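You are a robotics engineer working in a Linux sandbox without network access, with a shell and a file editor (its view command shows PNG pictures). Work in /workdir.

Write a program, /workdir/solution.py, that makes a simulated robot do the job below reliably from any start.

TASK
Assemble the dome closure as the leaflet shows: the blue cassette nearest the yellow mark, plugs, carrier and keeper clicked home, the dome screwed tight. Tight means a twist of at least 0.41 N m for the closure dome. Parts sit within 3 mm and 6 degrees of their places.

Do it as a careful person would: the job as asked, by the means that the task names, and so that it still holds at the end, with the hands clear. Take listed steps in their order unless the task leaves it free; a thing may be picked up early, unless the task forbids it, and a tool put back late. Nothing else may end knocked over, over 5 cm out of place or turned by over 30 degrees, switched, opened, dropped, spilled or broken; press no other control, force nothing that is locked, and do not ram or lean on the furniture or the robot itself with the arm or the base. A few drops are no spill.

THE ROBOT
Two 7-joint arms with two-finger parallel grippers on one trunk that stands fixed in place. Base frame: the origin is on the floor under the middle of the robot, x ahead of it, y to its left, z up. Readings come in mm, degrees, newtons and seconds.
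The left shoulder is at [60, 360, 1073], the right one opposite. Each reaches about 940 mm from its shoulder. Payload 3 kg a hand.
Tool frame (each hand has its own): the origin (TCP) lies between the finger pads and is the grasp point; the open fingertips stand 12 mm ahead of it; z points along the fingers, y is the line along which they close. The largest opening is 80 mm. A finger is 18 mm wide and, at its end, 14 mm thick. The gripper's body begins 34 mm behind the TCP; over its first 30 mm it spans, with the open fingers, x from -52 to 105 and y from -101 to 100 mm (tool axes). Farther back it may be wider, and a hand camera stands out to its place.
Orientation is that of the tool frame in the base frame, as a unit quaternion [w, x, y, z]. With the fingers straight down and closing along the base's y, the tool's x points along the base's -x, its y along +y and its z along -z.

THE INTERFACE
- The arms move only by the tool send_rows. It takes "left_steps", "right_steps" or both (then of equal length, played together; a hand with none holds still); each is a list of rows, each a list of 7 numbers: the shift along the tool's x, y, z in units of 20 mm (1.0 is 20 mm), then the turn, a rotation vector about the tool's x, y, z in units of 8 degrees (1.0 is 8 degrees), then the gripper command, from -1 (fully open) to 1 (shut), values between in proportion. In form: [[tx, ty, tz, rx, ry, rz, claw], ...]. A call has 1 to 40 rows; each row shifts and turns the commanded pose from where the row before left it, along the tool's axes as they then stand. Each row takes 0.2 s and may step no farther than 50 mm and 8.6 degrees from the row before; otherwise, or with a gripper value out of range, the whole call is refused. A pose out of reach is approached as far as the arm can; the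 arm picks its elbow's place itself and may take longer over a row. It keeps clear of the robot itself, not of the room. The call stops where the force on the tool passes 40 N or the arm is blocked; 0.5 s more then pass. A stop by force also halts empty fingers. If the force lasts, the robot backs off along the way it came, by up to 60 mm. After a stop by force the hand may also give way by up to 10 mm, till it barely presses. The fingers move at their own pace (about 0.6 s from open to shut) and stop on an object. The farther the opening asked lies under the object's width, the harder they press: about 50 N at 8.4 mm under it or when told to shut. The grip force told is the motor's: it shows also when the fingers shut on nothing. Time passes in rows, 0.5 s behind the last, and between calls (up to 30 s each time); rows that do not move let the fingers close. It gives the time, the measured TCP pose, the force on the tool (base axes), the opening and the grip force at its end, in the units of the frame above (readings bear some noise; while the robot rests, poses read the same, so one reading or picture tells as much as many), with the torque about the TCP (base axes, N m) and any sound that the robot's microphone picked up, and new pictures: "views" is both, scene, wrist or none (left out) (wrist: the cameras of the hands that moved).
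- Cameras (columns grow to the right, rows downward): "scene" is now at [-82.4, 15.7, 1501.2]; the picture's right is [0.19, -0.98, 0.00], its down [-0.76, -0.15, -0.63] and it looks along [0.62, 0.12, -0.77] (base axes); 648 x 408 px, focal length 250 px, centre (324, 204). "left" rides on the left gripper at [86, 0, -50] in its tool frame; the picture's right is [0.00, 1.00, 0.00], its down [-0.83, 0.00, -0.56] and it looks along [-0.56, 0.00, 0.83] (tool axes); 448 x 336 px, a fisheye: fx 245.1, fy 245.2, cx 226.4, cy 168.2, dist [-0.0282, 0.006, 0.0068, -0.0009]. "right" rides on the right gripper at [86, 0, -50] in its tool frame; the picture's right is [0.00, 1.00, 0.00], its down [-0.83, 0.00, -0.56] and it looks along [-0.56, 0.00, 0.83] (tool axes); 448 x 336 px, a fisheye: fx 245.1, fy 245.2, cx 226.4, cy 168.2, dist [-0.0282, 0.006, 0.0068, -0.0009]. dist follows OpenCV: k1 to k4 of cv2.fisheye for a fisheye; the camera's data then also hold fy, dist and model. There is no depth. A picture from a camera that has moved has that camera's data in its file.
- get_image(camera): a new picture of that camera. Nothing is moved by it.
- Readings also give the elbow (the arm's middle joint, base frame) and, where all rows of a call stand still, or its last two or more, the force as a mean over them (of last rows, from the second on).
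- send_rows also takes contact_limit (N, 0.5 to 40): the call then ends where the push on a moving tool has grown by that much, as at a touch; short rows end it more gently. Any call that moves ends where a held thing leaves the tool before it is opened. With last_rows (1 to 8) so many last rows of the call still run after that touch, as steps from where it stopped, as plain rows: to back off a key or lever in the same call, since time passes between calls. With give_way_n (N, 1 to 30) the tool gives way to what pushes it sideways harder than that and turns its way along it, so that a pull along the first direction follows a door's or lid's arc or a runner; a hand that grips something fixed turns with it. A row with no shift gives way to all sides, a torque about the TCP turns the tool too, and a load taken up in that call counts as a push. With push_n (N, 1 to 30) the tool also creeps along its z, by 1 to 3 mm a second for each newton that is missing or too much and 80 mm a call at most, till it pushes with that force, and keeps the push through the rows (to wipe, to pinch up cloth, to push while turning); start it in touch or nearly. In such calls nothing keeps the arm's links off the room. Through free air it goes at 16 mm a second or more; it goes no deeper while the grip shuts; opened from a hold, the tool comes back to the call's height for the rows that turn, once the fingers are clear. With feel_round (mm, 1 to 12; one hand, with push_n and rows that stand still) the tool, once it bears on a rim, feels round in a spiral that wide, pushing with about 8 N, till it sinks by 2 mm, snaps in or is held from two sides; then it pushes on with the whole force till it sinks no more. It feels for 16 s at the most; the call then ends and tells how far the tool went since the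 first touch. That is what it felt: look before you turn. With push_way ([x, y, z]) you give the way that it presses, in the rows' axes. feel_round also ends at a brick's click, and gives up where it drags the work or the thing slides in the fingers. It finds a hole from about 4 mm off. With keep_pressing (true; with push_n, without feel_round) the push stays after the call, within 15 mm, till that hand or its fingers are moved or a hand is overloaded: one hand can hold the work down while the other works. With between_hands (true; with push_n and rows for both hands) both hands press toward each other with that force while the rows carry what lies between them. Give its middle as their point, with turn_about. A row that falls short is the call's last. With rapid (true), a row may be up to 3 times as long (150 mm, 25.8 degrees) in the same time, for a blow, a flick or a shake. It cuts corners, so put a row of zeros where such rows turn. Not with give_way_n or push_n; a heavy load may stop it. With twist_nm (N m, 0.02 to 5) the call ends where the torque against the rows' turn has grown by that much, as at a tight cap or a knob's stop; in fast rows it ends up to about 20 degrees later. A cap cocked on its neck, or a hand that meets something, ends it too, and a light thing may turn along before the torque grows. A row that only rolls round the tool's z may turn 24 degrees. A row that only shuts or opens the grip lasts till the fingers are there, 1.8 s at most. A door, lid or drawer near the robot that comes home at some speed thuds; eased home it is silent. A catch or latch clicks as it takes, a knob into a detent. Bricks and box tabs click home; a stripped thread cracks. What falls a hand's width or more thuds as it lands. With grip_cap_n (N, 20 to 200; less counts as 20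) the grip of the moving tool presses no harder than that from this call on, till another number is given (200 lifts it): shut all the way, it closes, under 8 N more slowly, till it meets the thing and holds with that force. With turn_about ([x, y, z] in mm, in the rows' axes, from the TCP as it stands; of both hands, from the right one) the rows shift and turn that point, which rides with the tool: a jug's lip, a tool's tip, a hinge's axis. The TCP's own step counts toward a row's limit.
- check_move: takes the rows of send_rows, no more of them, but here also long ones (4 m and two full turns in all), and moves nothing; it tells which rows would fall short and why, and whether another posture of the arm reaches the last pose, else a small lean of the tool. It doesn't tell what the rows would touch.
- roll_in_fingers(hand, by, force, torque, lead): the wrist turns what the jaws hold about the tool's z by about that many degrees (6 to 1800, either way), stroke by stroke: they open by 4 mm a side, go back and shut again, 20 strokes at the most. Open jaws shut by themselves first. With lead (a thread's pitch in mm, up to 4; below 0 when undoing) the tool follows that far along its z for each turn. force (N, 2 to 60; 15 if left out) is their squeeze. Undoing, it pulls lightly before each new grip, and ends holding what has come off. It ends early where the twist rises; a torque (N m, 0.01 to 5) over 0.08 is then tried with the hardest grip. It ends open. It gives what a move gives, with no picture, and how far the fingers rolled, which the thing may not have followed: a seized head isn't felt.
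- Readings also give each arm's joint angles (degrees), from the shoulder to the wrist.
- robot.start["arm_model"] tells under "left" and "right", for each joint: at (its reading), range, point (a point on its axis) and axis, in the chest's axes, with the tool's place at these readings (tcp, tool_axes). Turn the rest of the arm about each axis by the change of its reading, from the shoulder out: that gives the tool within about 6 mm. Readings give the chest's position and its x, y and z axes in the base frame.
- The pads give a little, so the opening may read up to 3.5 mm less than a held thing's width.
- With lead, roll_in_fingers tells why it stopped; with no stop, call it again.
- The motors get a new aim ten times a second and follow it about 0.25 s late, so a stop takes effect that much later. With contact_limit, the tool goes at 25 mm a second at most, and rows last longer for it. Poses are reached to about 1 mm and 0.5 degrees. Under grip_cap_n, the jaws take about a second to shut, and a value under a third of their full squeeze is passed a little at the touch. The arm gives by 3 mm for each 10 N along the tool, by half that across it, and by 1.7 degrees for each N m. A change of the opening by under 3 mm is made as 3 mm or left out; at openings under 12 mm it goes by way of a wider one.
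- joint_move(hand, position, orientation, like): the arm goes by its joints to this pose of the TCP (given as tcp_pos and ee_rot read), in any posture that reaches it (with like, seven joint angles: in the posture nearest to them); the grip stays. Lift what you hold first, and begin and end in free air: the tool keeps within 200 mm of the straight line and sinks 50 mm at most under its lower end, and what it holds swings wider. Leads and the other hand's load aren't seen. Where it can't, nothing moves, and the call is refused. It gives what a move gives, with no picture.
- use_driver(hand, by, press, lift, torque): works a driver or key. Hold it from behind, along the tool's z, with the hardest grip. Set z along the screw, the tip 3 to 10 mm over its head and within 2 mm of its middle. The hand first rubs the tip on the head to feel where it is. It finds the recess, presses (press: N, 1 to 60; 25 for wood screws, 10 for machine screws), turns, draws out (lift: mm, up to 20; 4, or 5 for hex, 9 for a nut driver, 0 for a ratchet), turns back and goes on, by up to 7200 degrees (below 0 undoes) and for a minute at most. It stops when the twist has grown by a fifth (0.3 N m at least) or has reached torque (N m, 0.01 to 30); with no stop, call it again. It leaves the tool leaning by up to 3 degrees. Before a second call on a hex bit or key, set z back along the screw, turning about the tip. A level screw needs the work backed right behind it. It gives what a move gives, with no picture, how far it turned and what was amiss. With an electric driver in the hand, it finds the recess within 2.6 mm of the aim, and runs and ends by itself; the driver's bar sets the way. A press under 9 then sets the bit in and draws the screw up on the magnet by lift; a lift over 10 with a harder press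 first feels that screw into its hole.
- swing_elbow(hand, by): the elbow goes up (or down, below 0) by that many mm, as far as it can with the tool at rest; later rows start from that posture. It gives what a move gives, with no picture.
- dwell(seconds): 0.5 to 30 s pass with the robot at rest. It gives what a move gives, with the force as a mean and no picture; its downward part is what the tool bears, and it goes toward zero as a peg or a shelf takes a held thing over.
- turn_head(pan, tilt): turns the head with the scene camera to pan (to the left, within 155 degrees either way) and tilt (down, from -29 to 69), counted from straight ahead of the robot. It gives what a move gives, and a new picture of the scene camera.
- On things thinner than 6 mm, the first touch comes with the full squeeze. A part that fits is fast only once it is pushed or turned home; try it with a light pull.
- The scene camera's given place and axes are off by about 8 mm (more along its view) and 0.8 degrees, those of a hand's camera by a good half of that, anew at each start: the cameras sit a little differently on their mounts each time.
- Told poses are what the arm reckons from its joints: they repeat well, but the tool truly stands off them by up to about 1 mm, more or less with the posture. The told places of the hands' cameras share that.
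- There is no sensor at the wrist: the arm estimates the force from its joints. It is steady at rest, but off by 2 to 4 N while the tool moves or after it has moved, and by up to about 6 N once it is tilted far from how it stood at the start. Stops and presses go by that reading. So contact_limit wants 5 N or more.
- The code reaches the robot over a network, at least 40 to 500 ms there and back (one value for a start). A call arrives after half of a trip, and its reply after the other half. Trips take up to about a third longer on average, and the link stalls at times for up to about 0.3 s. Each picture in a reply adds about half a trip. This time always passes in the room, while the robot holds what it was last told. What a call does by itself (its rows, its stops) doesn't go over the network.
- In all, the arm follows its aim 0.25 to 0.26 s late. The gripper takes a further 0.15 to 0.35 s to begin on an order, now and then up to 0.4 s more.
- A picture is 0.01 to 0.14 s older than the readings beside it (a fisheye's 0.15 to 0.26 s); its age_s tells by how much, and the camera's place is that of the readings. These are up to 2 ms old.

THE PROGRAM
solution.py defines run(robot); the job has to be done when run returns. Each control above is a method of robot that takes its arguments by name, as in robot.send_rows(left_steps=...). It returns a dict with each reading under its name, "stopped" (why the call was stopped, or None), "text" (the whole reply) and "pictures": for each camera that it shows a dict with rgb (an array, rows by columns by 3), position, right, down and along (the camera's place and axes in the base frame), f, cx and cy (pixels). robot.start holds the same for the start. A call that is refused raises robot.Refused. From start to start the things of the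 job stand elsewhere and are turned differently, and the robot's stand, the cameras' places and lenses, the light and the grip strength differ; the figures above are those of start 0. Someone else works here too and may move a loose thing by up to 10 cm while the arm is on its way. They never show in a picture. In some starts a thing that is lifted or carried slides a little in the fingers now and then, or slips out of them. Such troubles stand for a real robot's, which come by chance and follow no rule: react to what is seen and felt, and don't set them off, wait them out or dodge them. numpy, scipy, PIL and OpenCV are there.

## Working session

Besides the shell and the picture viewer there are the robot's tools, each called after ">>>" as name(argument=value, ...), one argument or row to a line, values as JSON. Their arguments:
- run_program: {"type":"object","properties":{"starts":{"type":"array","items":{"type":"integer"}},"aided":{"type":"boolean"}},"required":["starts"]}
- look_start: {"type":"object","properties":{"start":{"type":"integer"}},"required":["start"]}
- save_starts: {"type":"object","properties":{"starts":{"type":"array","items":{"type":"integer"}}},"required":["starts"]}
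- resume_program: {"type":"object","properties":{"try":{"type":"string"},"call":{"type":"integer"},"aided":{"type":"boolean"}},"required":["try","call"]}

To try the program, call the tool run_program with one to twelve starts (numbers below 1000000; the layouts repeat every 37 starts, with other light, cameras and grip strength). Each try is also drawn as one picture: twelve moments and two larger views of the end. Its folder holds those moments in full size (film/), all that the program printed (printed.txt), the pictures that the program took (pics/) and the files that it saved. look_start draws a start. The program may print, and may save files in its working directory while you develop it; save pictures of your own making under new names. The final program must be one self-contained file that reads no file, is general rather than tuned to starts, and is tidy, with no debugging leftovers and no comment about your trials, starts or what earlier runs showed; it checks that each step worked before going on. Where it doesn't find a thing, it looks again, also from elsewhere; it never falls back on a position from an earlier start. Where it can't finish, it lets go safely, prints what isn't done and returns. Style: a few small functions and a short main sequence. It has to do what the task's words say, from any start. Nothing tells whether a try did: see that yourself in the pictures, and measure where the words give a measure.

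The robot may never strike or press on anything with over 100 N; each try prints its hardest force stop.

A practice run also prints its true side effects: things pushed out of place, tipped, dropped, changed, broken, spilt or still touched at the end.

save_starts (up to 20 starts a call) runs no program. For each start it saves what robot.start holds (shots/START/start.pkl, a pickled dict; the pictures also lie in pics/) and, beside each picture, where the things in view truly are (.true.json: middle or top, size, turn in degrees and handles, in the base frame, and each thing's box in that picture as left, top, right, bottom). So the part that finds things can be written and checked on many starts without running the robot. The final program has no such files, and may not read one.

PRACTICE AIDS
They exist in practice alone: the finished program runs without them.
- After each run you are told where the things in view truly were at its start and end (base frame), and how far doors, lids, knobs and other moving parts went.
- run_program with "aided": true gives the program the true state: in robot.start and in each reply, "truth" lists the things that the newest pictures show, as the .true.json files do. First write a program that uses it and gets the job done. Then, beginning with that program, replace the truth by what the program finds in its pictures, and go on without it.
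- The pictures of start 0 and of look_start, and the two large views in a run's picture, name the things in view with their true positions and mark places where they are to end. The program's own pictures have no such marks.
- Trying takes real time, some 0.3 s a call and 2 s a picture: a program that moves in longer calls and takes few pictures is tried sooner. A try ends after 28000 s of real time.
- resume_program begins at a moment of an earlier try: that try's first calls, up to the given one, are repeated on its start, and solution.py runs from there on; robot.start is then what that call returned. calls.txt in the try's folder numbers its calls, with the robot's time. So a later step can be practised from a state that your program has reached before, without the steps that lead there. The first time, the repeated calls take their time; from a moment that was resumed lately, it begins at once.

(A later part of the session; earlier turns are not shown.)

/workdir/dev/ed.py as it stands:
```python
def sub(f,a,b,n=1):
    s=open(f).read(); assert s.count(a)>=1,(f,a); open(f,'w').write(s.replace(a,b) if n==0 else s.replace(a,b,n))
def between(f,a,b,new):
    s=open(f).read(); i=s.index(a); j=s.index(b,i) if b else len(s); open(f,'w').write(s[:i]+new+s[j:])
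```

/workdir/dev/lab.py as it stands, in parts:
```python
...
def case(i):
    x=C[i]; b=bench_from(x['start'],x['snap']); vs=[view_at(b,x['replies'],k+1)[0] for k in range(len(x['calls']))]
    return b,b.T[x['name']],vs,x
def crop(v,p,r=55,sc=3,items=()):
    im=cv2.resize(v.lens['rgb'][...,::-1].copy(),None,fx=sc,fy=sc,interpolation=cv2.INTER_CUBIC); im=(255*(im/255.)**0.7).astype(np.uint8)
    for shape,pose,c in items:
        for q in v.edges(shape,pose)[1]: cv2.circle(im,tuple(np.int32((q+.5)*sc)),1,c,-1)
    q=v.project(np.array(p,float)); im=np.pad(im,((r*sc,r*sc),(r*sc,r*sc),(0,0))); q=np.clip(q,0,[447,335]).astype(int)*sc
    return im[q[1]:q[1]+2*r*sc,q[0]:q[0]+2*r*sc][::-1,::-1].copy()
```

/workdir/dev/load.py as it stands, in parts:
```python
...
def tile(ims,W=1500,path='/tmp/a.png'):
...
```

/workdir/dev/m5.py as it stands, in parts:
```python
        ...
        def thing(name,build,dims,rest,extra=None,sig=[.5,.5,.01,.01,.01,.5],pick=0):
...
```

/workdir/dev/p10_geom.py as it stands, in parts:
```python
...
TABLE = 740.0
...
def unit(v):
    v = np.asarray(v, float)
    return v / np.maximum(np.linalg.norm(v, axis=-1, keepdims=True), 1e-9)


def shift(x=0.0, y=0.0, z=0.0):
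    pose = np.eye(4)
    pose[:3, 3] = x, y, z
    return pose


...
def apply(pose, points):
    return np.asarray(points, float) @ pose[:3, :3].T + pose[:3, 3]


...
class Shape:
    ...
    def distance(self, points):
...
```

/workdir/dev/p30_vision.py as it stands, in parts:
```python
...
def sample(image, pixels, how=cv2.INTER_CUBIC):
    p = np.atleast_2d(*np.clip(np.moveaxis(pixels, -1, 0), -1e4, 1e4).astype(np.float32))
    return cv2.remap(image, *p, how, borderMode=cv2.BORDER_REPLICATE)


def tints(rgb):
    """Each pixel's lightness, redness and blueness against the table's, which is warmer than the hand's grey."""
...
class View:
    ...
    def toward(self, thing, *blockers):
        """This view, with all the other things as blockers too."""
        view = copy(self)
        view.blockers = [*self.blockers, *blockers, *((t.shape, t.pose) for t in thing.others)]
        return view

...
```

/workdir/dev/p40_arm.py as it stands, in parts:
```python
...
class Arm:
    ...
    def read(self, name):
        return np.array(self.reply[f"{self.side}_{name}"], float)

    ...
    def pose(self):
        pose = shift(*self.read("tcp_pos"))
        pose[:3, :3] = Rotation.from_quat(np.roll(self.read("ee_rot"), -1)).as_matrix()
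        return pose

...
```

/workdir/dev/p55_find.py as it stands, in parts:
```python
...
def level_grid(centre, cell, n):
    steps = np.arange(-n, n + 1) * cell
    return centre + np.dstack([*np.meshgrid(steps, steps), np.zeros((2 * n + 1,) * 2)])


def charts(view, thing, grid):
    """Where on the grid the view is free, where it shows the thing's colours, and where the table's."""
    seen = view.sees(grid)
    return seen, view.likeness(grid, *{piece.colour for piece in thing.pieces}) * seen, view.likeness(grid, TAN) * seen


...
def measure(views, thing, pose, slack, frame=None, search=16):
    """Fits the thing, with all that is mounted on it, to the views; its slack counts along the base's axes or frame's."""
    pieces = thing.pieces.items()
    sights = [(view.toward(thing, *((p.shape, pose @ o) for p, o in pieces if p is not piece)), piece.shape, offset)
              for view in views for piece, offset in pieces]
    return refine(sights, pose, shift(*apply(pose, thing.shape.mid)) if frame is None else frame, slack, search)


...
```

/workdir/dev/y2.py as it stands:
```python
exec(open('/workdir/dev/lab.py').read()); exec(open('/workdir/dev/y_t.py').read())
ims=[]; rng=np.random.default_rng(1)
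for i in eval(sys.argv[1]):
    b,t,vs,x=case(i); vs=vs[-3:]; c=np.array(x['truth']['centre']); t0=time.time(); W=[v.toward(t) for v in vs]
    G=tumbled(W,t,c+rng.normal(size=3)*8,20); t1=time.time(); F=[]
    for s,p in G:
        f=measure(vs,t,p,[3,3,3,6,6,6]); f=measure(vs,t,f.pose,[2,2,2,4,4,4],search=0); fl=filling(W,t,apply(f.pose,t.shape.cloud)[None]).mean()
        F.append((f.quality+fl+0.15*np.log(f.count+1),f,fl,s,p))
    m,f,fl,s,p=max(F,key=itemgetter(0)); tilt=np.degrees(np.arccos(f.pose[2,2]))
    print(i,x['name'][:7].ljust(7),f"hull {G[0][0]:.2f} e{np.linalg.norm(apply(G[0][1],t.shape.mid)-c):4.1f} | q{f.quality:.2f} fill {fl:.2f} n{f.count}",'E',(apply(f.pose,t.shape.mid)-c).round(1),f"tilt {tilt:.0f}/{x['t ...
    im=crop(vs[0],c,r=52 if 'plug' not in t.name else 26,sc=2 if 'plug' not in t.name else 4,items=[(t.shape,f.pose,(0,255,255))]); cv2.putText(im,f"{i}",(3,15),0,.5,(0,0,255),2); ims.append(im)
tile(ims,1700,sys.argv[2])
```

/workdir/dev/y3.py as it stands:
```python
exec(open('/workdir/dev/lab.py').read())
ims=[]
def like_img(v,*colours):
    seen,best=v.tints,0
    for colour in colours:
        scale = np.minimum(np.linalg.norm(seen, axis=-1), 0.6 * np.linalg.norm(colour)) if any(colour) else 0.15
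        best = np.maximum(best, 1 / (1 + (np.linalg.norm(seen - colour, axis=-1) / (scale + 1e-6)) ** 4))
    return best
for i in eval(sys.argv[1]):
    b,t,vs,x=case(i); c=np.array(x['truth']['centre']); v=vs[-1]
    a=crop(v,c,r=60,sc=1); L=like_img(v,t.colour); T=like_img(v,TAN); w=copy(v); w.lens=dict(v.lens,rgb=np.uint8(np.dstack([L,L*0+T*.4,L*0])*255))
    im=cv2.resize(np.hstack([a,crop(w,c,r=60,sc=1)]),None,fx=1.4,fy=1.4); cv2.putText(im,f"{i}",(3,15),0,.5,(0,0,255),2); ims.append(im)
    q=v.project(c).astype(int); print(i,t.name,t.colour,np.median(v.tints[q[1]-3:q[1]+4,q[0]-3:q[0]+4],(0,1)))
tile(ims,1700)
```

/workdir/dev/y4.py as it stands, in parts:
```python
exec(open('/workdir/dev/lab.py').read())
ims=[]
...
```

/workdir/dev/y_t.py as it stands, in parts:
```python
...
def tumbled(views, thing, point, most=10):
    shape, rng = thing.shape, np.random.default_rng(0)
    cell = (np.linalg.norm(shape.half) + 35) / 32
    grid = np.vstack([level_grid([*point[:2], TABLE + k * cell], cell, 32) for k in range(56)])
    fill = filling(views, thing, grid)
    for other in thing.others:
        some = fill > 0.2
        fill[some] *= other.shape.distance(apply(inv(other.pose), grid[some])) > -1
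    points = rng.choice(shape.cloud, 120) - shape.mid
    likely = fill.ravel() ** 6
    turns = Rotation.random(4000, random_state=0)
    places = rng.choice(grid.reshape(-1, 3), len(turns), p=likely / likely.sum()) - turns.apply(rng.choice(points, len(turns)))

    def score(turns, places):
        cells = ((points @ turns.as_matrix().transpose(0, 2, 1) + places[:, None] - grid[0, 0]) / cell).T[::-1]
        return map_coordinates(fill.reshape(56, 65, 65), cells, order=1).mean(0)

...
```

View /tmp/a.png

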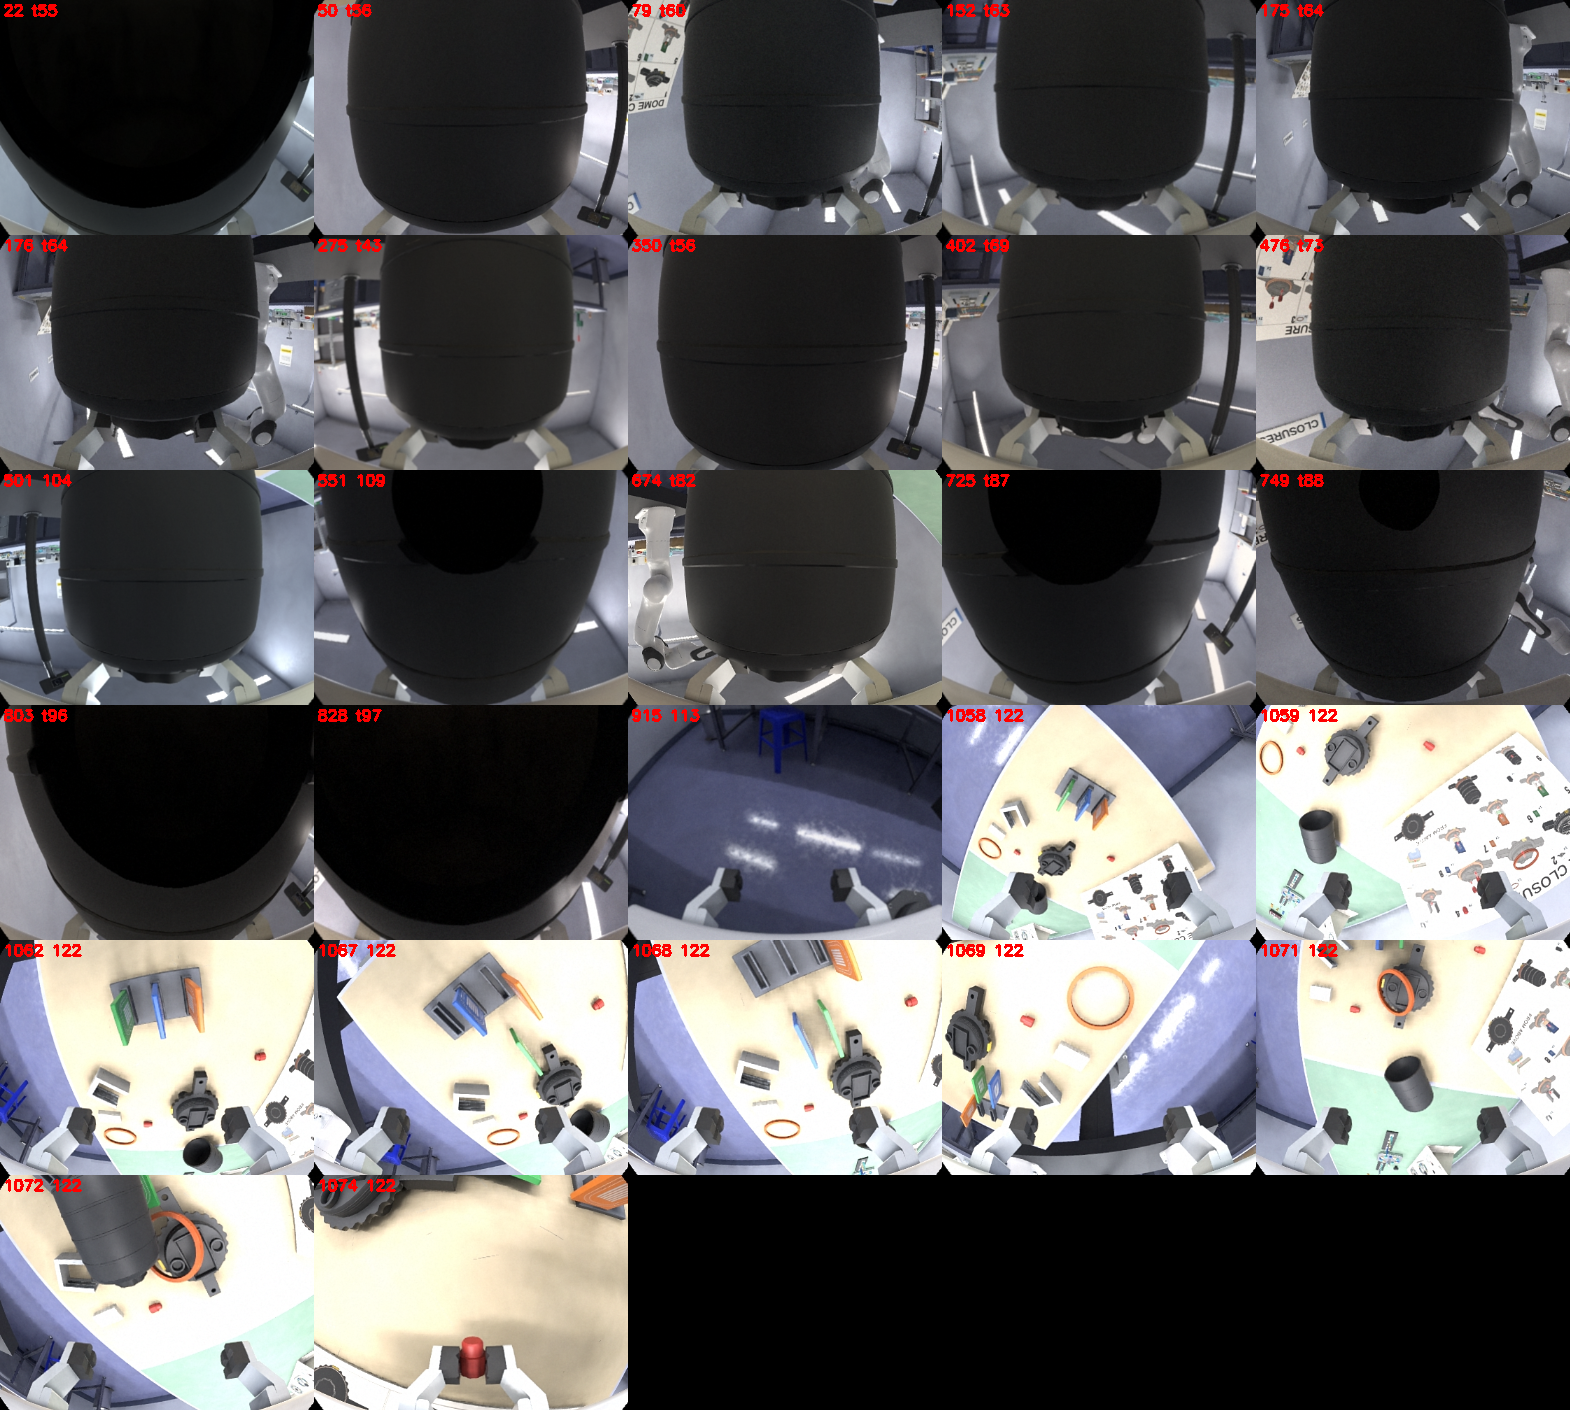

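```bash
cd /workdir/dev; export OMP_NUM_THREADS=1 OPENBLAS_NUM_THREADS=1; python - <<'E'
from ed import *
between('p30_vision.py','def tints(rgb):','class View:','''def tints(rgb):
    """Each pixel's lightness, redness and blueness against the table's, which is the warmest common colour."""
    values = np.log(rgb + 4) @ np.float32([[1 / 12, 1, 0], [1 / 12, -1, -1], [1 / 12, 0, 1]])
    bright, reds, blues = values[values[..., 0] > 0.9], np.arange(-0.1, 0.24, 0.01), np.arange(-0.33, 0.02, 0.01)
    counts = cv2.GaussianBlur(np.histogram2d(*bright.T[1:], [reds, blues])[0], (0, 0), 1.5)
    blue, red = cv2.minMaxLoc(counts * np.exp(5 * reds[1:, None] - 10 * blues[1:]))[3]
    table = bright[np.linalg.norm(bright[:, 1:] - [reds[red], blues[blue]], axis=1) < 0.04]
    return np.maximum(values - np.median(table if len(table) else values[0], 0), np.float32([-0.3, -9, -9]))


''')
E
sed -n 14,28p p30_vision.py; python y3.py "[0,1,2,3,4,5,6,8,11,14,15,16,18,21,24,26,27,28,29,31,35,38,39,44,45]"; cat w4.py
```

```text
def tints(rgb):
    """Each pixel's lightness, redness and blueness against the table's, which is the warmest common colour."""
    values = np.log(rgb + 4) @ np.float32([[1 / 12, 1, 0], [1 / 12, -1, -1], [1 / 12, 0, 1]])
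    bright, reds, blues = values[values[..., 0] > 0.9], np.arange(-0.1, 0.24, 0.01), np.arange(-0.33, 0.02, 0.01)
    counts = cv2.GaussianBlur(np.histogram2d(*bright.T[1:], [reds, blues])[0], (0, 0), 1.5)
    blue, red = cv2.minMaxLoc(counts * np.exp(5 * reds[1:, None] - 10 * blues[1:]))[3]
    table = bright[np.linalg.norm(bright[:, 1:] - [reds[red], blues[blue]], axis=1) < 0.04]
    return np.maximum(values - np.median(table if len(table) else values[0], 0), np.float32([-0.3, -9, -9]))


class View:
    """A hand camera's picture with its pose, and the shapes (with their poses) that may hide things in it."""

    def __init__(self, picture, pose, blockers=()):
        self.lens, self.pose, self.eye, self.blockers = picture, pose, pose[:3, 3], list(blockers)
0 green cassette (-0.16, -0.5, -0.19) [-0.11 -0.23 -0.09]
1 orange cassette (-0.12, 0.4, -0.18) [-0.03  0.06  0.13]
2 blue cassette (-0.18, -0.4, 0.55) [ 0.02 -0.14  0.32]
3 second plug (-0.14, 0.7, 0.07) [-0.14  0.77  0.1 ]
4 keeper (0.08, -0.07, 0.15) [ 0.05 -0.07  0.16]
5 carrier (-0.05, -0.09, 0.18) [-0.24 -0.01  0.01]
6 green cassette (-0.16, -0.5, -0.19) [-0.07 -0.14  0.01]
8 blue cassette (-0.18, -0.4, 0.55) [-0.02 -0.14  0.31]
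11 keeper (0.08, -0.07, 0.15) [ 0.1  -0.07  0.15]
14 blue cassette (-0.18, -0.4, 0.55) [-0.1  -0.12  0.22]
15 ring (-0.12, 0.4, -0.18) [-0.18 -0.07  0.17]
16 dome (-0.27, -0.08, 0.2) [-0.15 -0.07  0.18]
18 green cassette (-0.16, -0.5, -0.19) [-0.12 -0.56 -0.29]
21 second plug (-0.14, 0.7, 0.07) [-0.12  0.69  0.11]
24 green cassette (-0.16, -0.5, -0.19) [-0.1  -0.14  0.02]
26 blue cassette (-0.18, -0.4, 0.55) [ 0.03 -0.13  0.3 ]
27 dome (-0.27, -0.08, 0.2) [-0.26 -0.09  0.21]
28 carrier (-0.05, -0.09, 0.18) [-0.14  0.    0.01]
29 keeper (0.08, -0.07, 0.15) [ 0.08 -0.07  0.14]
31 green cassette (-0.16, -0.5, -0.19) [ 0.01 -0.19  0.12]
35 carrier (-0.05, -0.09, 0.18) [-0.15  0.01 -0.  ]
38 green cassette (-0.16, -0.5, -0.19) [-0.   -0.21  0.1 ]
39 orange cassette (-0.12, 0.4, -0.18) [0.02 0.07 0.12]
44 carrier (-0.05, -0.09, 0.18) [-0.24 -0.01  0.02]
45 green cassette (-0.16, -0.5, -0.19) [ 0.01 -0.21  0.13]
# first-round survey over all logged surveys: misses and errors
exec(open('/workdir/dev/rp.py').read())
S=pickle.load(open('/workdir/dev/surveys.pkl','rb')); keys=list(S)
sel=eval(sys.argv[1]); Q={}
def note(n,what,fit,last): Q[n]=fit.quality
for k in [keys[i] if isinstance(i,int) else i for i in sel]:
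    d=S[k]; r=R(); r.start=d['start']; b=Bench(r); t0=time.time()
    u={(t['name'],tuple(np.round(t['centre'],-1))):t for t in d['truth']}; TR=[truth_pose(t) for t in u.values()]
    views=[View(l,p,[(fingers(round(w)),tp)]) for l,p,w,tp in d['views']]; out=[]
    for th in b.things:
        if th in b.cassettes: continue
        if not find(views,th): out.append(th.name+':MISS'); continue
        c=[p for n,p in TR if n and n in th.name]
        if not c: continue
        p=min(c,key=lambda p:np.linalg.norm(apply(p,th.shape.mid)-th.middle)); e=np.linalg.norm(apply(p,th.shape.mid)-th.middle)
        if th.kind.likes is ROUND: a=np.degrees(np.arccos(np.clip(p[:3,2]@th.pose[:3,2],-1,1)))
        else: a=min(np.linalg.norm(turn_between(p@l,th.pose)) for l in th.kind.likes)
        if e>(12 if th is b.leaflet else 3) or a>12 or Q[th.name]<0.48: out.append(f'{th.name}:{e:.0f}mm,{a:.0f}deg,q{Q[th.name]:.2f}')
    print(k,f'{time.time()-t0:.0f}s',*out,flush=True)
```

View /tmp/a.png

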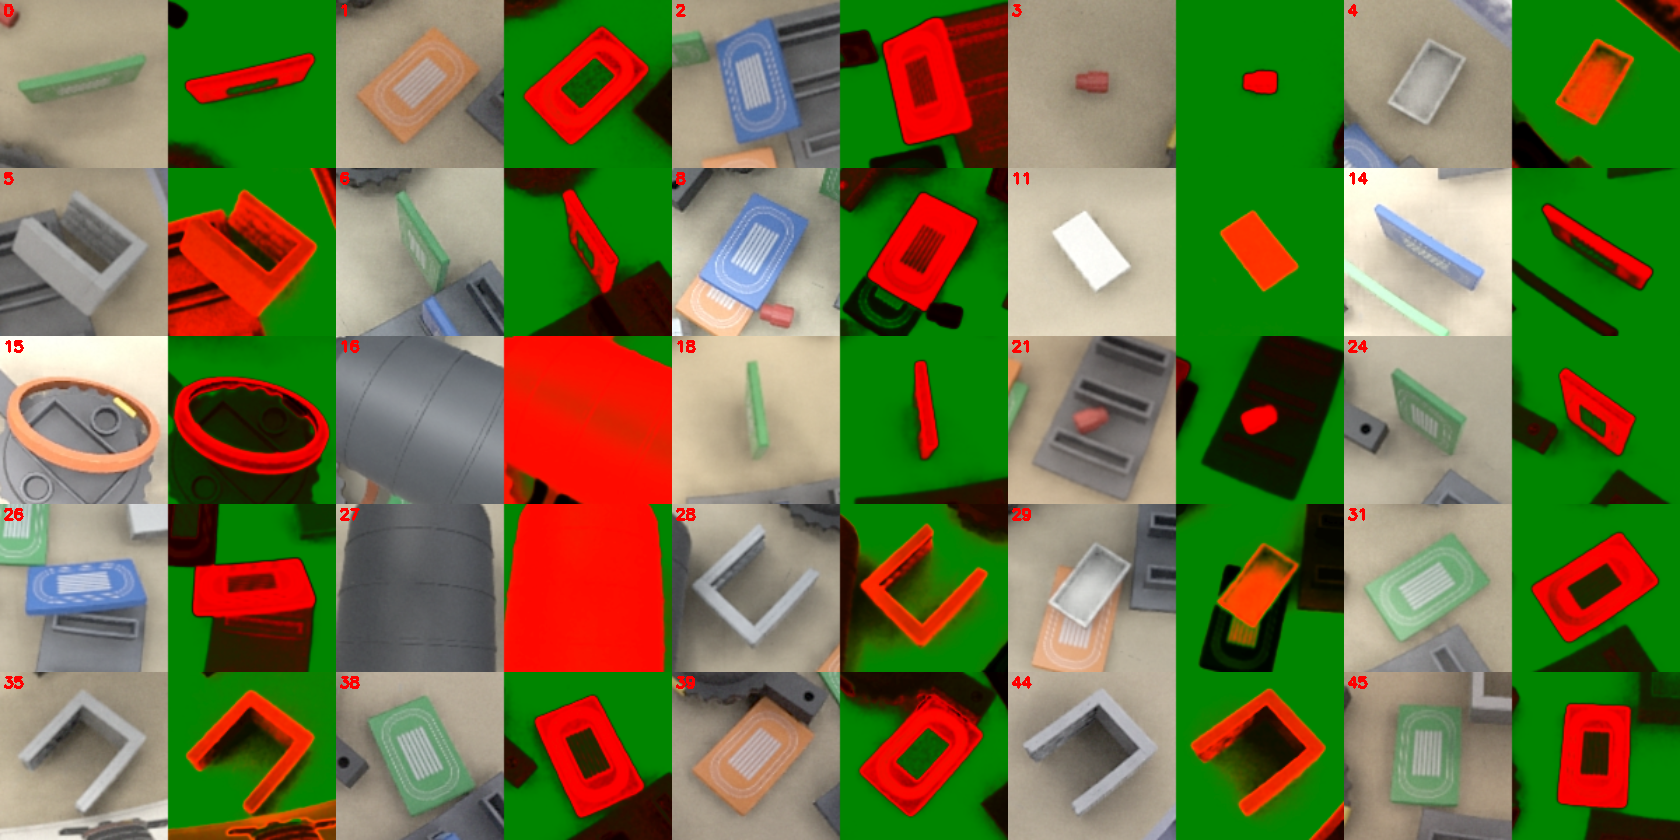

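```bash
cd /workdir/dev; export OMP_NUM_THREADS=1 OPENBLAS_NUM_THREADS=1; (nohup python w4.py "range(48)" > /tmp/w4.txt 2>&1 &); sed -i 's/points = rng.choice(shape.cloud, 120) - shape.mid/points = rng.choice(shape.creases[0], 120) - shape.mid/' y_t.py; sed -i 's/apply(f.pose,t.shape.cloud)\[None\]/apply(f.pose,t.shape.creases[0])[None]/' y2.py; python y2.py "range(52)" /tmp/a.png
```

```text
0 green c hull 0.49 e23.9 | q0.28 fill 0.47 n513 E [ -0.9  -1.1 -16.6] tilt 166/90  1.1s 2.4s
1 orange  hull 0.69 e40.1 | q0.37 fill 0.65 n478 E [  0.2 -13.7  38.3] tilt 16/90  1.2s 2.0s
2 blue ca hull 0.79 e25.0 | q0.42 fill 0.78 n478 E [ 6.4 -0.8 25. ] tilt 16/90  1.3s 2.0s
3 second  hull 0.67 e 5.8 | q0.39 fill 0.62 n394 E [-2.6  0.4  6. ] tilt 169/90  1.1s 2.3s
4 keeper  hull 0.73 e25.4 | q0.59 fill 0.61 n521 E [-2.4  0.8 16.6] tilt 107/180  1.1s 3.4s
5 carrier hull 0.64 e 6.3 | q0.59 fill 0.67 n1000 E [-0.4 -1.   1.1] tilt 90/90  1.2s 3.5s
6 green c hull 0.43 e22.8 | q0.40 fill 0.43 n477 E [-0.6 -0.6 -3.4] tilt 171/0  1.1s 2.2s
7 orange  hull 0.51 e 2.8 | q0.64 fill 0.41 n513 E [-0.7 -0.3 -0.7] tilt 179/0  1.1s 2.7s
8 blue ca hull 0.72 e35.7 | q0.46 fill 0.72 n478 E [-1.2 -6.9 29.1] tilt 159/90  1.1s 2.1s
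9 first p hull 0.55 e 4.9 | q0.63 fill 0.48 n270 E [-0.7 -1.1  0.1] tilt 86/90  1.1s 2.1s
10 second  hull 0.62 e 6.5 | q0.55 fill 0.62 n416 E [-1.  -1.5 -3.1] tilt 170/180  1.0s 2.0s
11 keeper  hull 0.83 e25.5 | q0.32 fill 0.80 n478 E [ 3.8 -0.9 23.1] tilt 100/0  1.0s 1.9s
12 green c hull 0.50 e10.4 | q0.47 fill 0.40 n467 E [-6.7  2.5  7. ] tilt 81/90  1.0s 2.3s
13 orange  hull 0.43 e 3.8 | q0.63 fill 0.35 n514 E [0.4 1.1 1.6] tilt 1/0  1.1s 2.1s
14 blue ca hull 0.29 e10.9 | q0.66 fill 0.24 n495 E [ 8.2 -5.9  0.5] tilt 93/90  1.2s 2.0s
15 ring    hull 0.57 e 1.8 | q0.69 fill 0.62 n1012 E [ 0.7 -0.1  1.5] tilt 44/43  1.0s 5.1s
16 dome    hull 0.94 e40.6 | q0.16 fill 0.91 n524 E [-39.5  15.2  53.9] tilt 32/96  1.3s 4.0s
17 second  hull 0.64 e 1.7 | q0.67 fill 0.48 n377 E [-1.5  0.4 -1.6] tilt 177/180  1.2s 2.7s
18 green c hull 0.44 e21.8 | q0.22 fill 0.46 n435 E [-4.7 20.8 10.5] tilt 82/0  1.1s 2.3s
19 orange  hull 0.25 e28.3 | q0.50 fill 0.22 n480 E [-4.6  5.4  2.7] tilt 167/0  1.4s 3.2s
20 blue ca hull 0.40 e 7.9 | q0.52 fill 0.34 n469 E [0.4 1.6 3.5] tilt 89/90  1.9s 3.7s
21 second  hull 0.85 e 3.7 | q0.45 fill 0.76 n459 E [ 3.6 -2.3  3.8] tilt 175/90  1.7s 4.1s
22 first p hull 0.75 e 4.5 | q0.42 fill 0.69 n229 E [-0.8  0.4  2.8] tilt 15/90  1.6s 2.4s
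23 dome    hull 0.97 e50.1 | q0.02 fill 0.97 n984 E [-22.5  43.4  -8.7] tilt 101/100  1.3s 6.0s
24 green c hull 0.43 e19.0 | q0.43 fill 0.39 n513 E [ 1.4  0.5 -8.6] tilt 180/1  1.6s 2.3s
25 orange  hull 0.45 e 2.2 | q0.48 fill 0.47 n488 E [-2.7 -1.8 -1.3] tilt 175/1  1.1s 2.9s
26 blue ca hull 0.76 e22.9 | q0.54 fill 0.67 n481 E [-2.  -6.  23.4] tilt 161/90  1.5s 2.5s
27 dome    hull 1.00 e68.1 | q0.06 fill 1.00 n847 E [-54.6 -42.7  11.8] tilt 84/90  1.4s 5.3s
28 carrier hull 0.48 e11.2 | q0.32 fill 0.48 n965 E [-1.3  2.7  7. ] tilt 93/90  2.0s 6.0s
29 keeper  hull 0.68 e21.1 | q0.47 fill 0.63 n559 E [ 1.6  3.3 19.7] tilt 86/180  1.2s 2.2s
30 ring    hull 0.54 e 2.2 | q0.74 fill 0.62 n1041 E [-0.5  0.3 -1.1] tilt 33/33  1.7s 8.2s
31 green c hull 0.67 e37.8 | q0.43 fill 0.61 n445 E [ 7.9 -4.9 38.7] tilt 13/90  1.7s 3.4s
32 orange  hull 0.43 e 2.0 | q0.71 fill 0.36 n447 E [-0.4  0.5 -1.3] tilt 180/0  1.7s 3.3s
33 blue ca hull 0.68 e33.7 | q0.46 fill 0.66 n479 E [-15.2  -0.9  32.8] tilt 16/91  1.6s 2.7s
34 second  hull 0.81 e 3.6 | q0.50 fill 0.63 n467 E [ 2.4 -0.8  4.4] tilt 172/90  1.0s 2.7s
35 carrier hull 0.46 e 9.7 | q0.54 fill 0.50 n1025 E [ 0.5 -0.1  2.4] tilt 93/90  1.7s 5.8s
36 first p hull 0.74 e 3.9 | q0.30 fill 0.70 n425 E [ 0.8 -2.5  2.6] tilt 171/90  1.6s 4.1s
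37 ring    hull 0.66 e 2.8 | q0.67 fill 0.72 n1047 E [-0.3  0.6  0.4] tilt 162/18  1.7s 5.9s
38 green c hull 0.74 e44.9 | q0.43 fill 0.74 n445 E [-11.7   2.3  38.9] tilt 17/90  1.4s 2.3s
39 orange  hull 0.67 e37.0 | q0.40 fill 0.69 n480 E [ 6.  -4.3 35.7] tilt 14/90  1.1s 2.6s
40 blue ca hull 0.84 e 3.6 | q0.66 fill 0.89 n448 E [ 0.6 -0.  -1.7] tilt 93/88  1.6s 3.2s
41 ring    hull 0.59 e 2.1 | q0.71 fill 0.67 n1034 E [-0.8  0.6  0.2] tilt 169/10  1.3s 6.3s
42 dome    hull 0.93 e46.3 | q0.21 fill 0.91 n444 E [ 31.5 -23.9 -11.7] tilt 102/90  1.6s 3.6s
43 keeper  hull 0.86 e22.3 | q0.32 fill 0.78 n508 E [-2.7 -0.1 23.9] tilt 104/0  1.1s 2.3s
44 carrier hull 0.50 e 6.6 | q0.46 fill 0.51 n1022 E [-3.6 -2.8  1.3] tilt 88/90  1.6s 5.3s
45 green c hull 0.64 e34.4 | q0.28 fill 0.61 n515 E [ 4.7  7.2 41.2] tilt 148/90  1.7s 3.3s
46 orange  hull 0.63 e37.6 | q0.37 fill 0.62 n437 E [-7.   7.5 38.2] tilt 26/97  1.2s 2.3s
47 blue ca hull 0.70 e 3.0 | q0.63 fill 0.73 n376 E [ 1.3  0.3 -1.1] tilt 1/0  1.2s 2.4s
48 second  hull 0.72 e 4.9 | q0.25 fill 0.64 n317 E [-3.5  1.1  4.5] tilt 177/90  1.2s 3.0s
49 dome    hull 0.90 e70.5 | q0.06 fill 0.90 n640 E [61.9 21.  16.6] tilt 85/90  1.2s 3.9s
50 carrier hull 0.46 e12.6 | q0.70 fill 0.58 n982 E [-0.3 -0.1  1. ] tilt 90/90  1.1s 3.6s
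51 ring    hull 0.57 e 1.9 | q0.64 fill 0.62 n1042 E [-0.4  0.8  0.8] tilt 175/4  1.1s 4.1s
```

```bash
cd /workdir/dev; export OMP_NUM_THREADS=1 OPENBLAS_NUM_THREADS=1; cat > y_t.py <<'E'
def cover(views, thing, point):
    """A function that tells for many poses how much of the thing's colour near the point their outlines cover, less all else."""
    shape, cell = thing.shape, thing.shape.cell / 2
    points = np.random.default_rng(0).choice(shape.cloud, 160)
    normals = unit(np.transpose([shape.distance(points + d) - shape.distance(points - d) for d in 0.3 * np.eye(3)]))
    grid = level_grid(point, cell, 90)
    gains = [np.float32(colour - 0.5 * seen) for seen, colour, _ in (charts(view, thing, grid) for view in views)]

    def score(poses):
        turns = poses[:, :3, :3].transpose(0, 2, 1)
        placed = points @ turns + poses[:, None, :3, 3]
        total = -np.maximum(TABLE - placed[..., 2].min(1), 0) / 100
        for view, gain in zip(views, gains):
            rays = placed - view.eye
            scale = (point[2] - view.eye[2]) / np.minimum(rays[..., 2:], -1)
            area = np.abs(normals @ (turns @ unit(point - view.eye)).T).T * scale[..., 0] ** 2
            total += 4 * np.mean(area * sample(gain, (view.eye + scale * rays - grid[0, 0])[..., :2] / cell, cv2.INTER_LINEAR), 1) / len(views)
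        return total
    return score

def nudges(six):
    poses = np.tile(np.eye(4), (len(six), 1, 1))
    poses[:, :3, 3], poses[:, :3, :3] = six[:, :3], Rotation.from_rotvec(six[:, 3:], degrees=True).as_matrix()
    return poses

def tumbled(views, thing, point, most=10):
    shape, rng, score = thing.shape, np.random.default_rng(0), cover(views, thing, point)
    size = shape.half.max()
    poses = shift(*point) @ nudges(rng.normal(size=(1500, 6)) * [10, 10, 10, 150, 150, 150])
    for spread in np.geomspace(1, 0.12, 8):
        scores = score(poses @ shift(*-shape.mid))
        for _ in range(8):
            tries = poses @ nudges(rng.normal(size=(len(poses), 6)) * spread * np.repeat([4 + size / 8, 18], 3))
            s = score(tries @ shift(*-shape.mid))
            poses[s > scores], scores = tries[s > scores], np.maximum(s, scores)
        keep = np.argsort(-scores)[:int(len(scores) * 0.6)]
        poses, scores = poses[keep], scores[keep]
    return list(zip(scores, poses @ shift(*-shape.mid)))[:most], score
E
cat > y2.py <<'E'
exec(open('/workdir/dev/lab.py').read()); exec(open('/workdir/dev/y_t.py').read())
ims=[]; rng=np.random.default_rng(1)
for i in eval(sys.argv[1]):
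    b,t,vs,x=case(i); vs=vs[-3:]; c=np.array(x['truth']['centre']); t0=time.time(); W=[v.toward(t) for v in vs]
    G,sc=tumbled(W,t,c+np.random.default_rng(i).normal(size=3)*8,12); t1=time.time(); F=[]
    for s,p in G:
        f=measure(vs,t,p,[3,3,3,6,6,6]); f=measure(vs,t,f.pose,[2,2,2,4,4,4],search=0); fl=sc(f.pose[None])[0]
        F.append((f.quality+fl+0.15*np.log(f.count+1),f,fl,s,p))
    m,f,fl,s,p=max(F,key=itemgetter(0)); tilt=np.degrees(np.arccos(f.pose[2,2]))
    print(i,x['name'][:7].ljust(7),f"hull {G[0][0]:.2f} e{np.linalg.norm(apply(G[0][1],t.shape.mid)-c):4.1f} | q{f.quality:.2f} fill {fl:.2f} n{f.count}",'E',(apply(f.pose,t.shape.mid)-c).round(1),f"tilt {tilt:.0f}/{x['truth']['tilt']}  {t1-t0:.1f}s {time.time()-t1:.1f}s",flush=True)
    im=crop(vs[0],c,r=52 if 'plug' not in t.name else 26,sc=2 if 'plug' not in t.name else 4,items=[(t.shape,f.pose,(0,255,255))]); cv2.putText(im,f"{i}",(3,15),0,.5,(0,0,255),2); ims.append(im)
tile(ims,1700,sys.argv[2])
E
python y2.py "range(52)" /tmp/a.png
```

```text
0 green c hull 0.33 e 6.2 | q0.59 fill 0.31 n467 E [-0.1 -0.4  0.3] tilt 89/90  1.0s 1.4s
1 orange  hull 0.73 e 4.4 | q0.70 fill 0.57 n456 E [-0.6  0.3 -0.6] tilt 90/90  1.2s 1.7s
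2 blue ca hull 1.13 e 4.9 | q0.30 fill 1.10 n467 E [0.  2.3 9.4] tilt 89/90  1.5s 2.5s
3 second  hull 0.01 e 4.1 | q0.76 fill 0.00 n361 E [-0.7 -0.2  1.5] tilt 91/90  1.6s 2.7s
4 keeper  hull 0.87 e 9.1 | q0.67 fill 0.81 n508 E [-0.3  0.9  3.1] tilt 1/180  1.6s 2.6s
5 carrier hull 0.82 e28.7 | q0.30 fill 0.76 n661 E [18.4 -3.2 22.3] tilt 80/90  1.4s 3.3s
6 green c hull 0.30 e25.9 | q0.62 fill 0.28 n513 E [-1.  -1.2 -0.4] tilt 1/0  1.0s 2.2s
7 orange  hull 0.22 e 4.1 | q0.57 fill 0.21 n513 E [-1.  -1.1  2.5] tilt 1/0  1.3s 2.7s
8 blue ca hull 1.31 e 7.4 | q0.66 fill 1.27 n509 E [-1.  -0.2  3.9] tilt 85/90  1.4s 2.6s
9 first p hull 0.01 e 1.3 | q0.73 fill 0.01 n296 E [-0.5 -0.7  0.1] tilt 89/90  1.3s 2.3s
10 second  hull 0.93 e 1.7 | q0.63 fill 0.92 n439 E [-1.1 -0.8 -1. ] tilt 177/180  1.4s 2.3s
11 keeper  hull 1.20 e 7.8 | q0.69 fill 1.14 n494 E [0.4 0.  0.4] tilt 172/0  1.3s 2.2s
12 green c hull 0.36 e 9.2 | q0.75 fill 0.33 n476 E [-0.3  0.2  1.7] tilt 90/90  1.2s 1.8s
13 orange  hull 0.19 e 3.6 | q0.66 fill 0.17 n514 E [0.5 1.  1.5] tilt 1/0  0.9s 1.4s
14 blue ca hull 0.12 e14.5 | q0.61 fill 0.09 n472 E [-4.5  2.7  2.3] tilt 72/90  0.8s 1.3s
15 ring    hull 0.32 e 2.3 | q0.71 fill 0.26 n1014 E [ 0.6 -0.1  1. ] tilt 137/43  0.9s 3.6s
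16 dome    hull 7240.13 e205.1 | q0.24 fill 6796.11 n90 E [-22.4  35.2 202.4] tilt 120/96  1.2s 2.5s
17 second  hull 0.82 e 1.6 | q0.71 fill 0.81 n382 E [-1.6  0.7 -1.8] tilt 174/180  0.8s 1.5s
18 green c hull 0.24 e 4.0 | q0.64 fill 0.18 n514 E [-0.2 -0.2 -2.8] tilt 0/0  1.0s 2.0s
19 orange  hull 0.06 e 5.2 | q0.48 fill 0.04 n515 E [-4.5  1.1  2.1] tilt 9/0  1.2s 1.6s
20 blue ca hull 0.25 e 9.2 | q0.53 fill 0.21 n469 E [0.  2.4 9.5] tilt 92/90  0.8s 1.9s
21 second  hull 0.00 e 8.4 | q0.25 fill 0.00 n304 E [19.1 11.   4.4] tilt 123/90  1.0s 1.5s
22 first p hull 1.05 e 3.0 | q0.64 fill 1.03 n299 E [0.2 0.3 0.5] tilt 119/90  0.6s 1.1s
23 dome    hull 2.11 e32.0 | q0.13 fill 2.05 n448 E [15.  11.  26.2] tilt 32/100  0.9s 2.8s
24 green c hull 0.27 e 6.3 | q0.49 fill 0.26 n513 E [ 0.4 -0.9  0.3] tilt 1/1  1.1s 1.6s
25 orange  hull 0.21 e 2.0 | q0.68 fill 0.20 n481 E [ 0.1 -0.6 -1.3] tilt 1/1  1.2s 2.2s
26 blue ca hull 0.95 e 2.3 | q0.79 fill 0.81 n490 E [-0.7 -0.3 -1.6] tilt 90/90  1.4s 2.2s
27 dome    hull 1.55 e31.4 | q0.17 fill 1.49 n609 E [ 2.7  6.4 29.3] tilt 43/90  1.3s 3.7s
28 carrier hull 0.49 e10.7 | q0.54 fill 0.45 n969 E [-0.4  0.1  0. ] tilt 93/90  0.9s 3.6s
29 keeper  hull 0.93 e 2.4 | q0.67 fill 0.91 n533 E [ 0.5 -0.9  3. ] tilt 32/180  1.3s 2.1s
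30 ring    hull 0.31 e 4.6 | q0.74 fill 0.23 n1040 E [-0.4  0.3 -1.2] tilt 33/33  0.8s 3.1s
31 green c hull 0.76 e 7.4 | q0.74 fill 0.67 n463 E [-0.1 -0.   1.2] tilt 89/90  0.9s 1.3s
32 orange  hull 0.18 e 4.0 | q0.61 fill 0.15 n474 E [-0.2 -0.3 -0.2] tilt 179/0  0.9s 1.5s
33 blue ca hull 0.94 e 6.6 | q0.59 fill 0.86 n479 E [ 0.   1.3 -1.3] tilt 91/91  0.8s 1.2s
34 second  hull 0.86 e 3.9 | q0.55 fill 0.86 n447 E [-0.8  0.6  3.6] tilt 128/90  1.0s 1.5s
35 carrier hull 0.36 e 4.5 | q0.62 fill 0.32 n1044 E [-0.  -0.7  1.9] tilt 88/90  0.8s 2.1s
36 first p hull 0.94 e 3.7 | q0.36 fill 0.92 n417 E [ 0.2 -2.   2.1] tilt 134/90  0.8s 1.5s
37 ring    hull 0.94 e 5.4 | q0.67 fill 0.84 n1046 E [-0.3  0.6  0.6] tilt 19/18  0.8s 2.5s
38 green c hull 0.87 e 8.1 | q0.56 fill 0.74 n455 E [-0.1 -0.2  5.6] tilt 82/90  0.9s 1.6s
39 orange  hull 0.67 e 8.4 | q0.65 fill 0.59 n417 E [-1.6 -1.6  2.7] tilt 90/90  1.0s 1.8s
40 blue ca hull 1.09 e 6.0 | q0.50 fill 1.07 n429 E [-1.5  0.8  3.6] tilt 89/88  1.2s 2.4s
41 ring    hull 0.88 e 3.7 | q0.70 fill 0.83 n1034 E [-0.8  0.6  0.2] tilt 11/10  1.0s 2.7s
42 dome    hull 2.60 e101.1 | q0.15 fill 2.29 n255 E [-1.3  1.2 68.4] tilt 22/90  0.6s 1.5s
43 keeper  hull 1.40 e 6.0 | q0.74 fill 1.34 n507 E [-0.1  0.8  1. ] tilt 178/0  1.0s 1.2s
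44 carrier hull 0.44 e 6.2 | q0.51 fill 0.43 n972 E [0.1 0.4 4.3] tilt 98/90  1.0s 3.0s
45 green c hull 0.88 e 8.4 | q0.40 fill 0.84 n455 E [0.9 1.5 2.7] tilt 89/90  1.2s 1.9s
46 orange  hull 0.59 e 6.2 | q0.62 fill 0.44 n490 E [-0.6 -0.4  4.7] tilt 95/97  1.1s 1.8s
47 blue ca hull 0.63 e14.0 | q0.45 fill 0.57 n443 E [ 0.1 -0.5  4.3] tilt 3/0  1.0s 1.6s
48 second  hull 0.70 e 5.5 | q0.35 fill 0.65 n268 E [-3.2  1.1  6.7] tilt 30/90  1.1s 2.2s
49 dome    hull 1.61 e25.7 | q0.15 fill 1.57 n468 E [ 2.3  4.7 26.5] tilt 25/90  1.3s 3.7s
50 carrier hull 0.30 e 7.1 | q0.53 fill 0.28 n997 E [-0.6 -0.1  2.6] tilt 94/90  1.4s 3.7s
51 ring    hull 0.84 e 4.5 | q0.63 fill 0.81 n1033 E [-0.1  0.6  1.2] tilt 175/4  1.4s 3.9s
```

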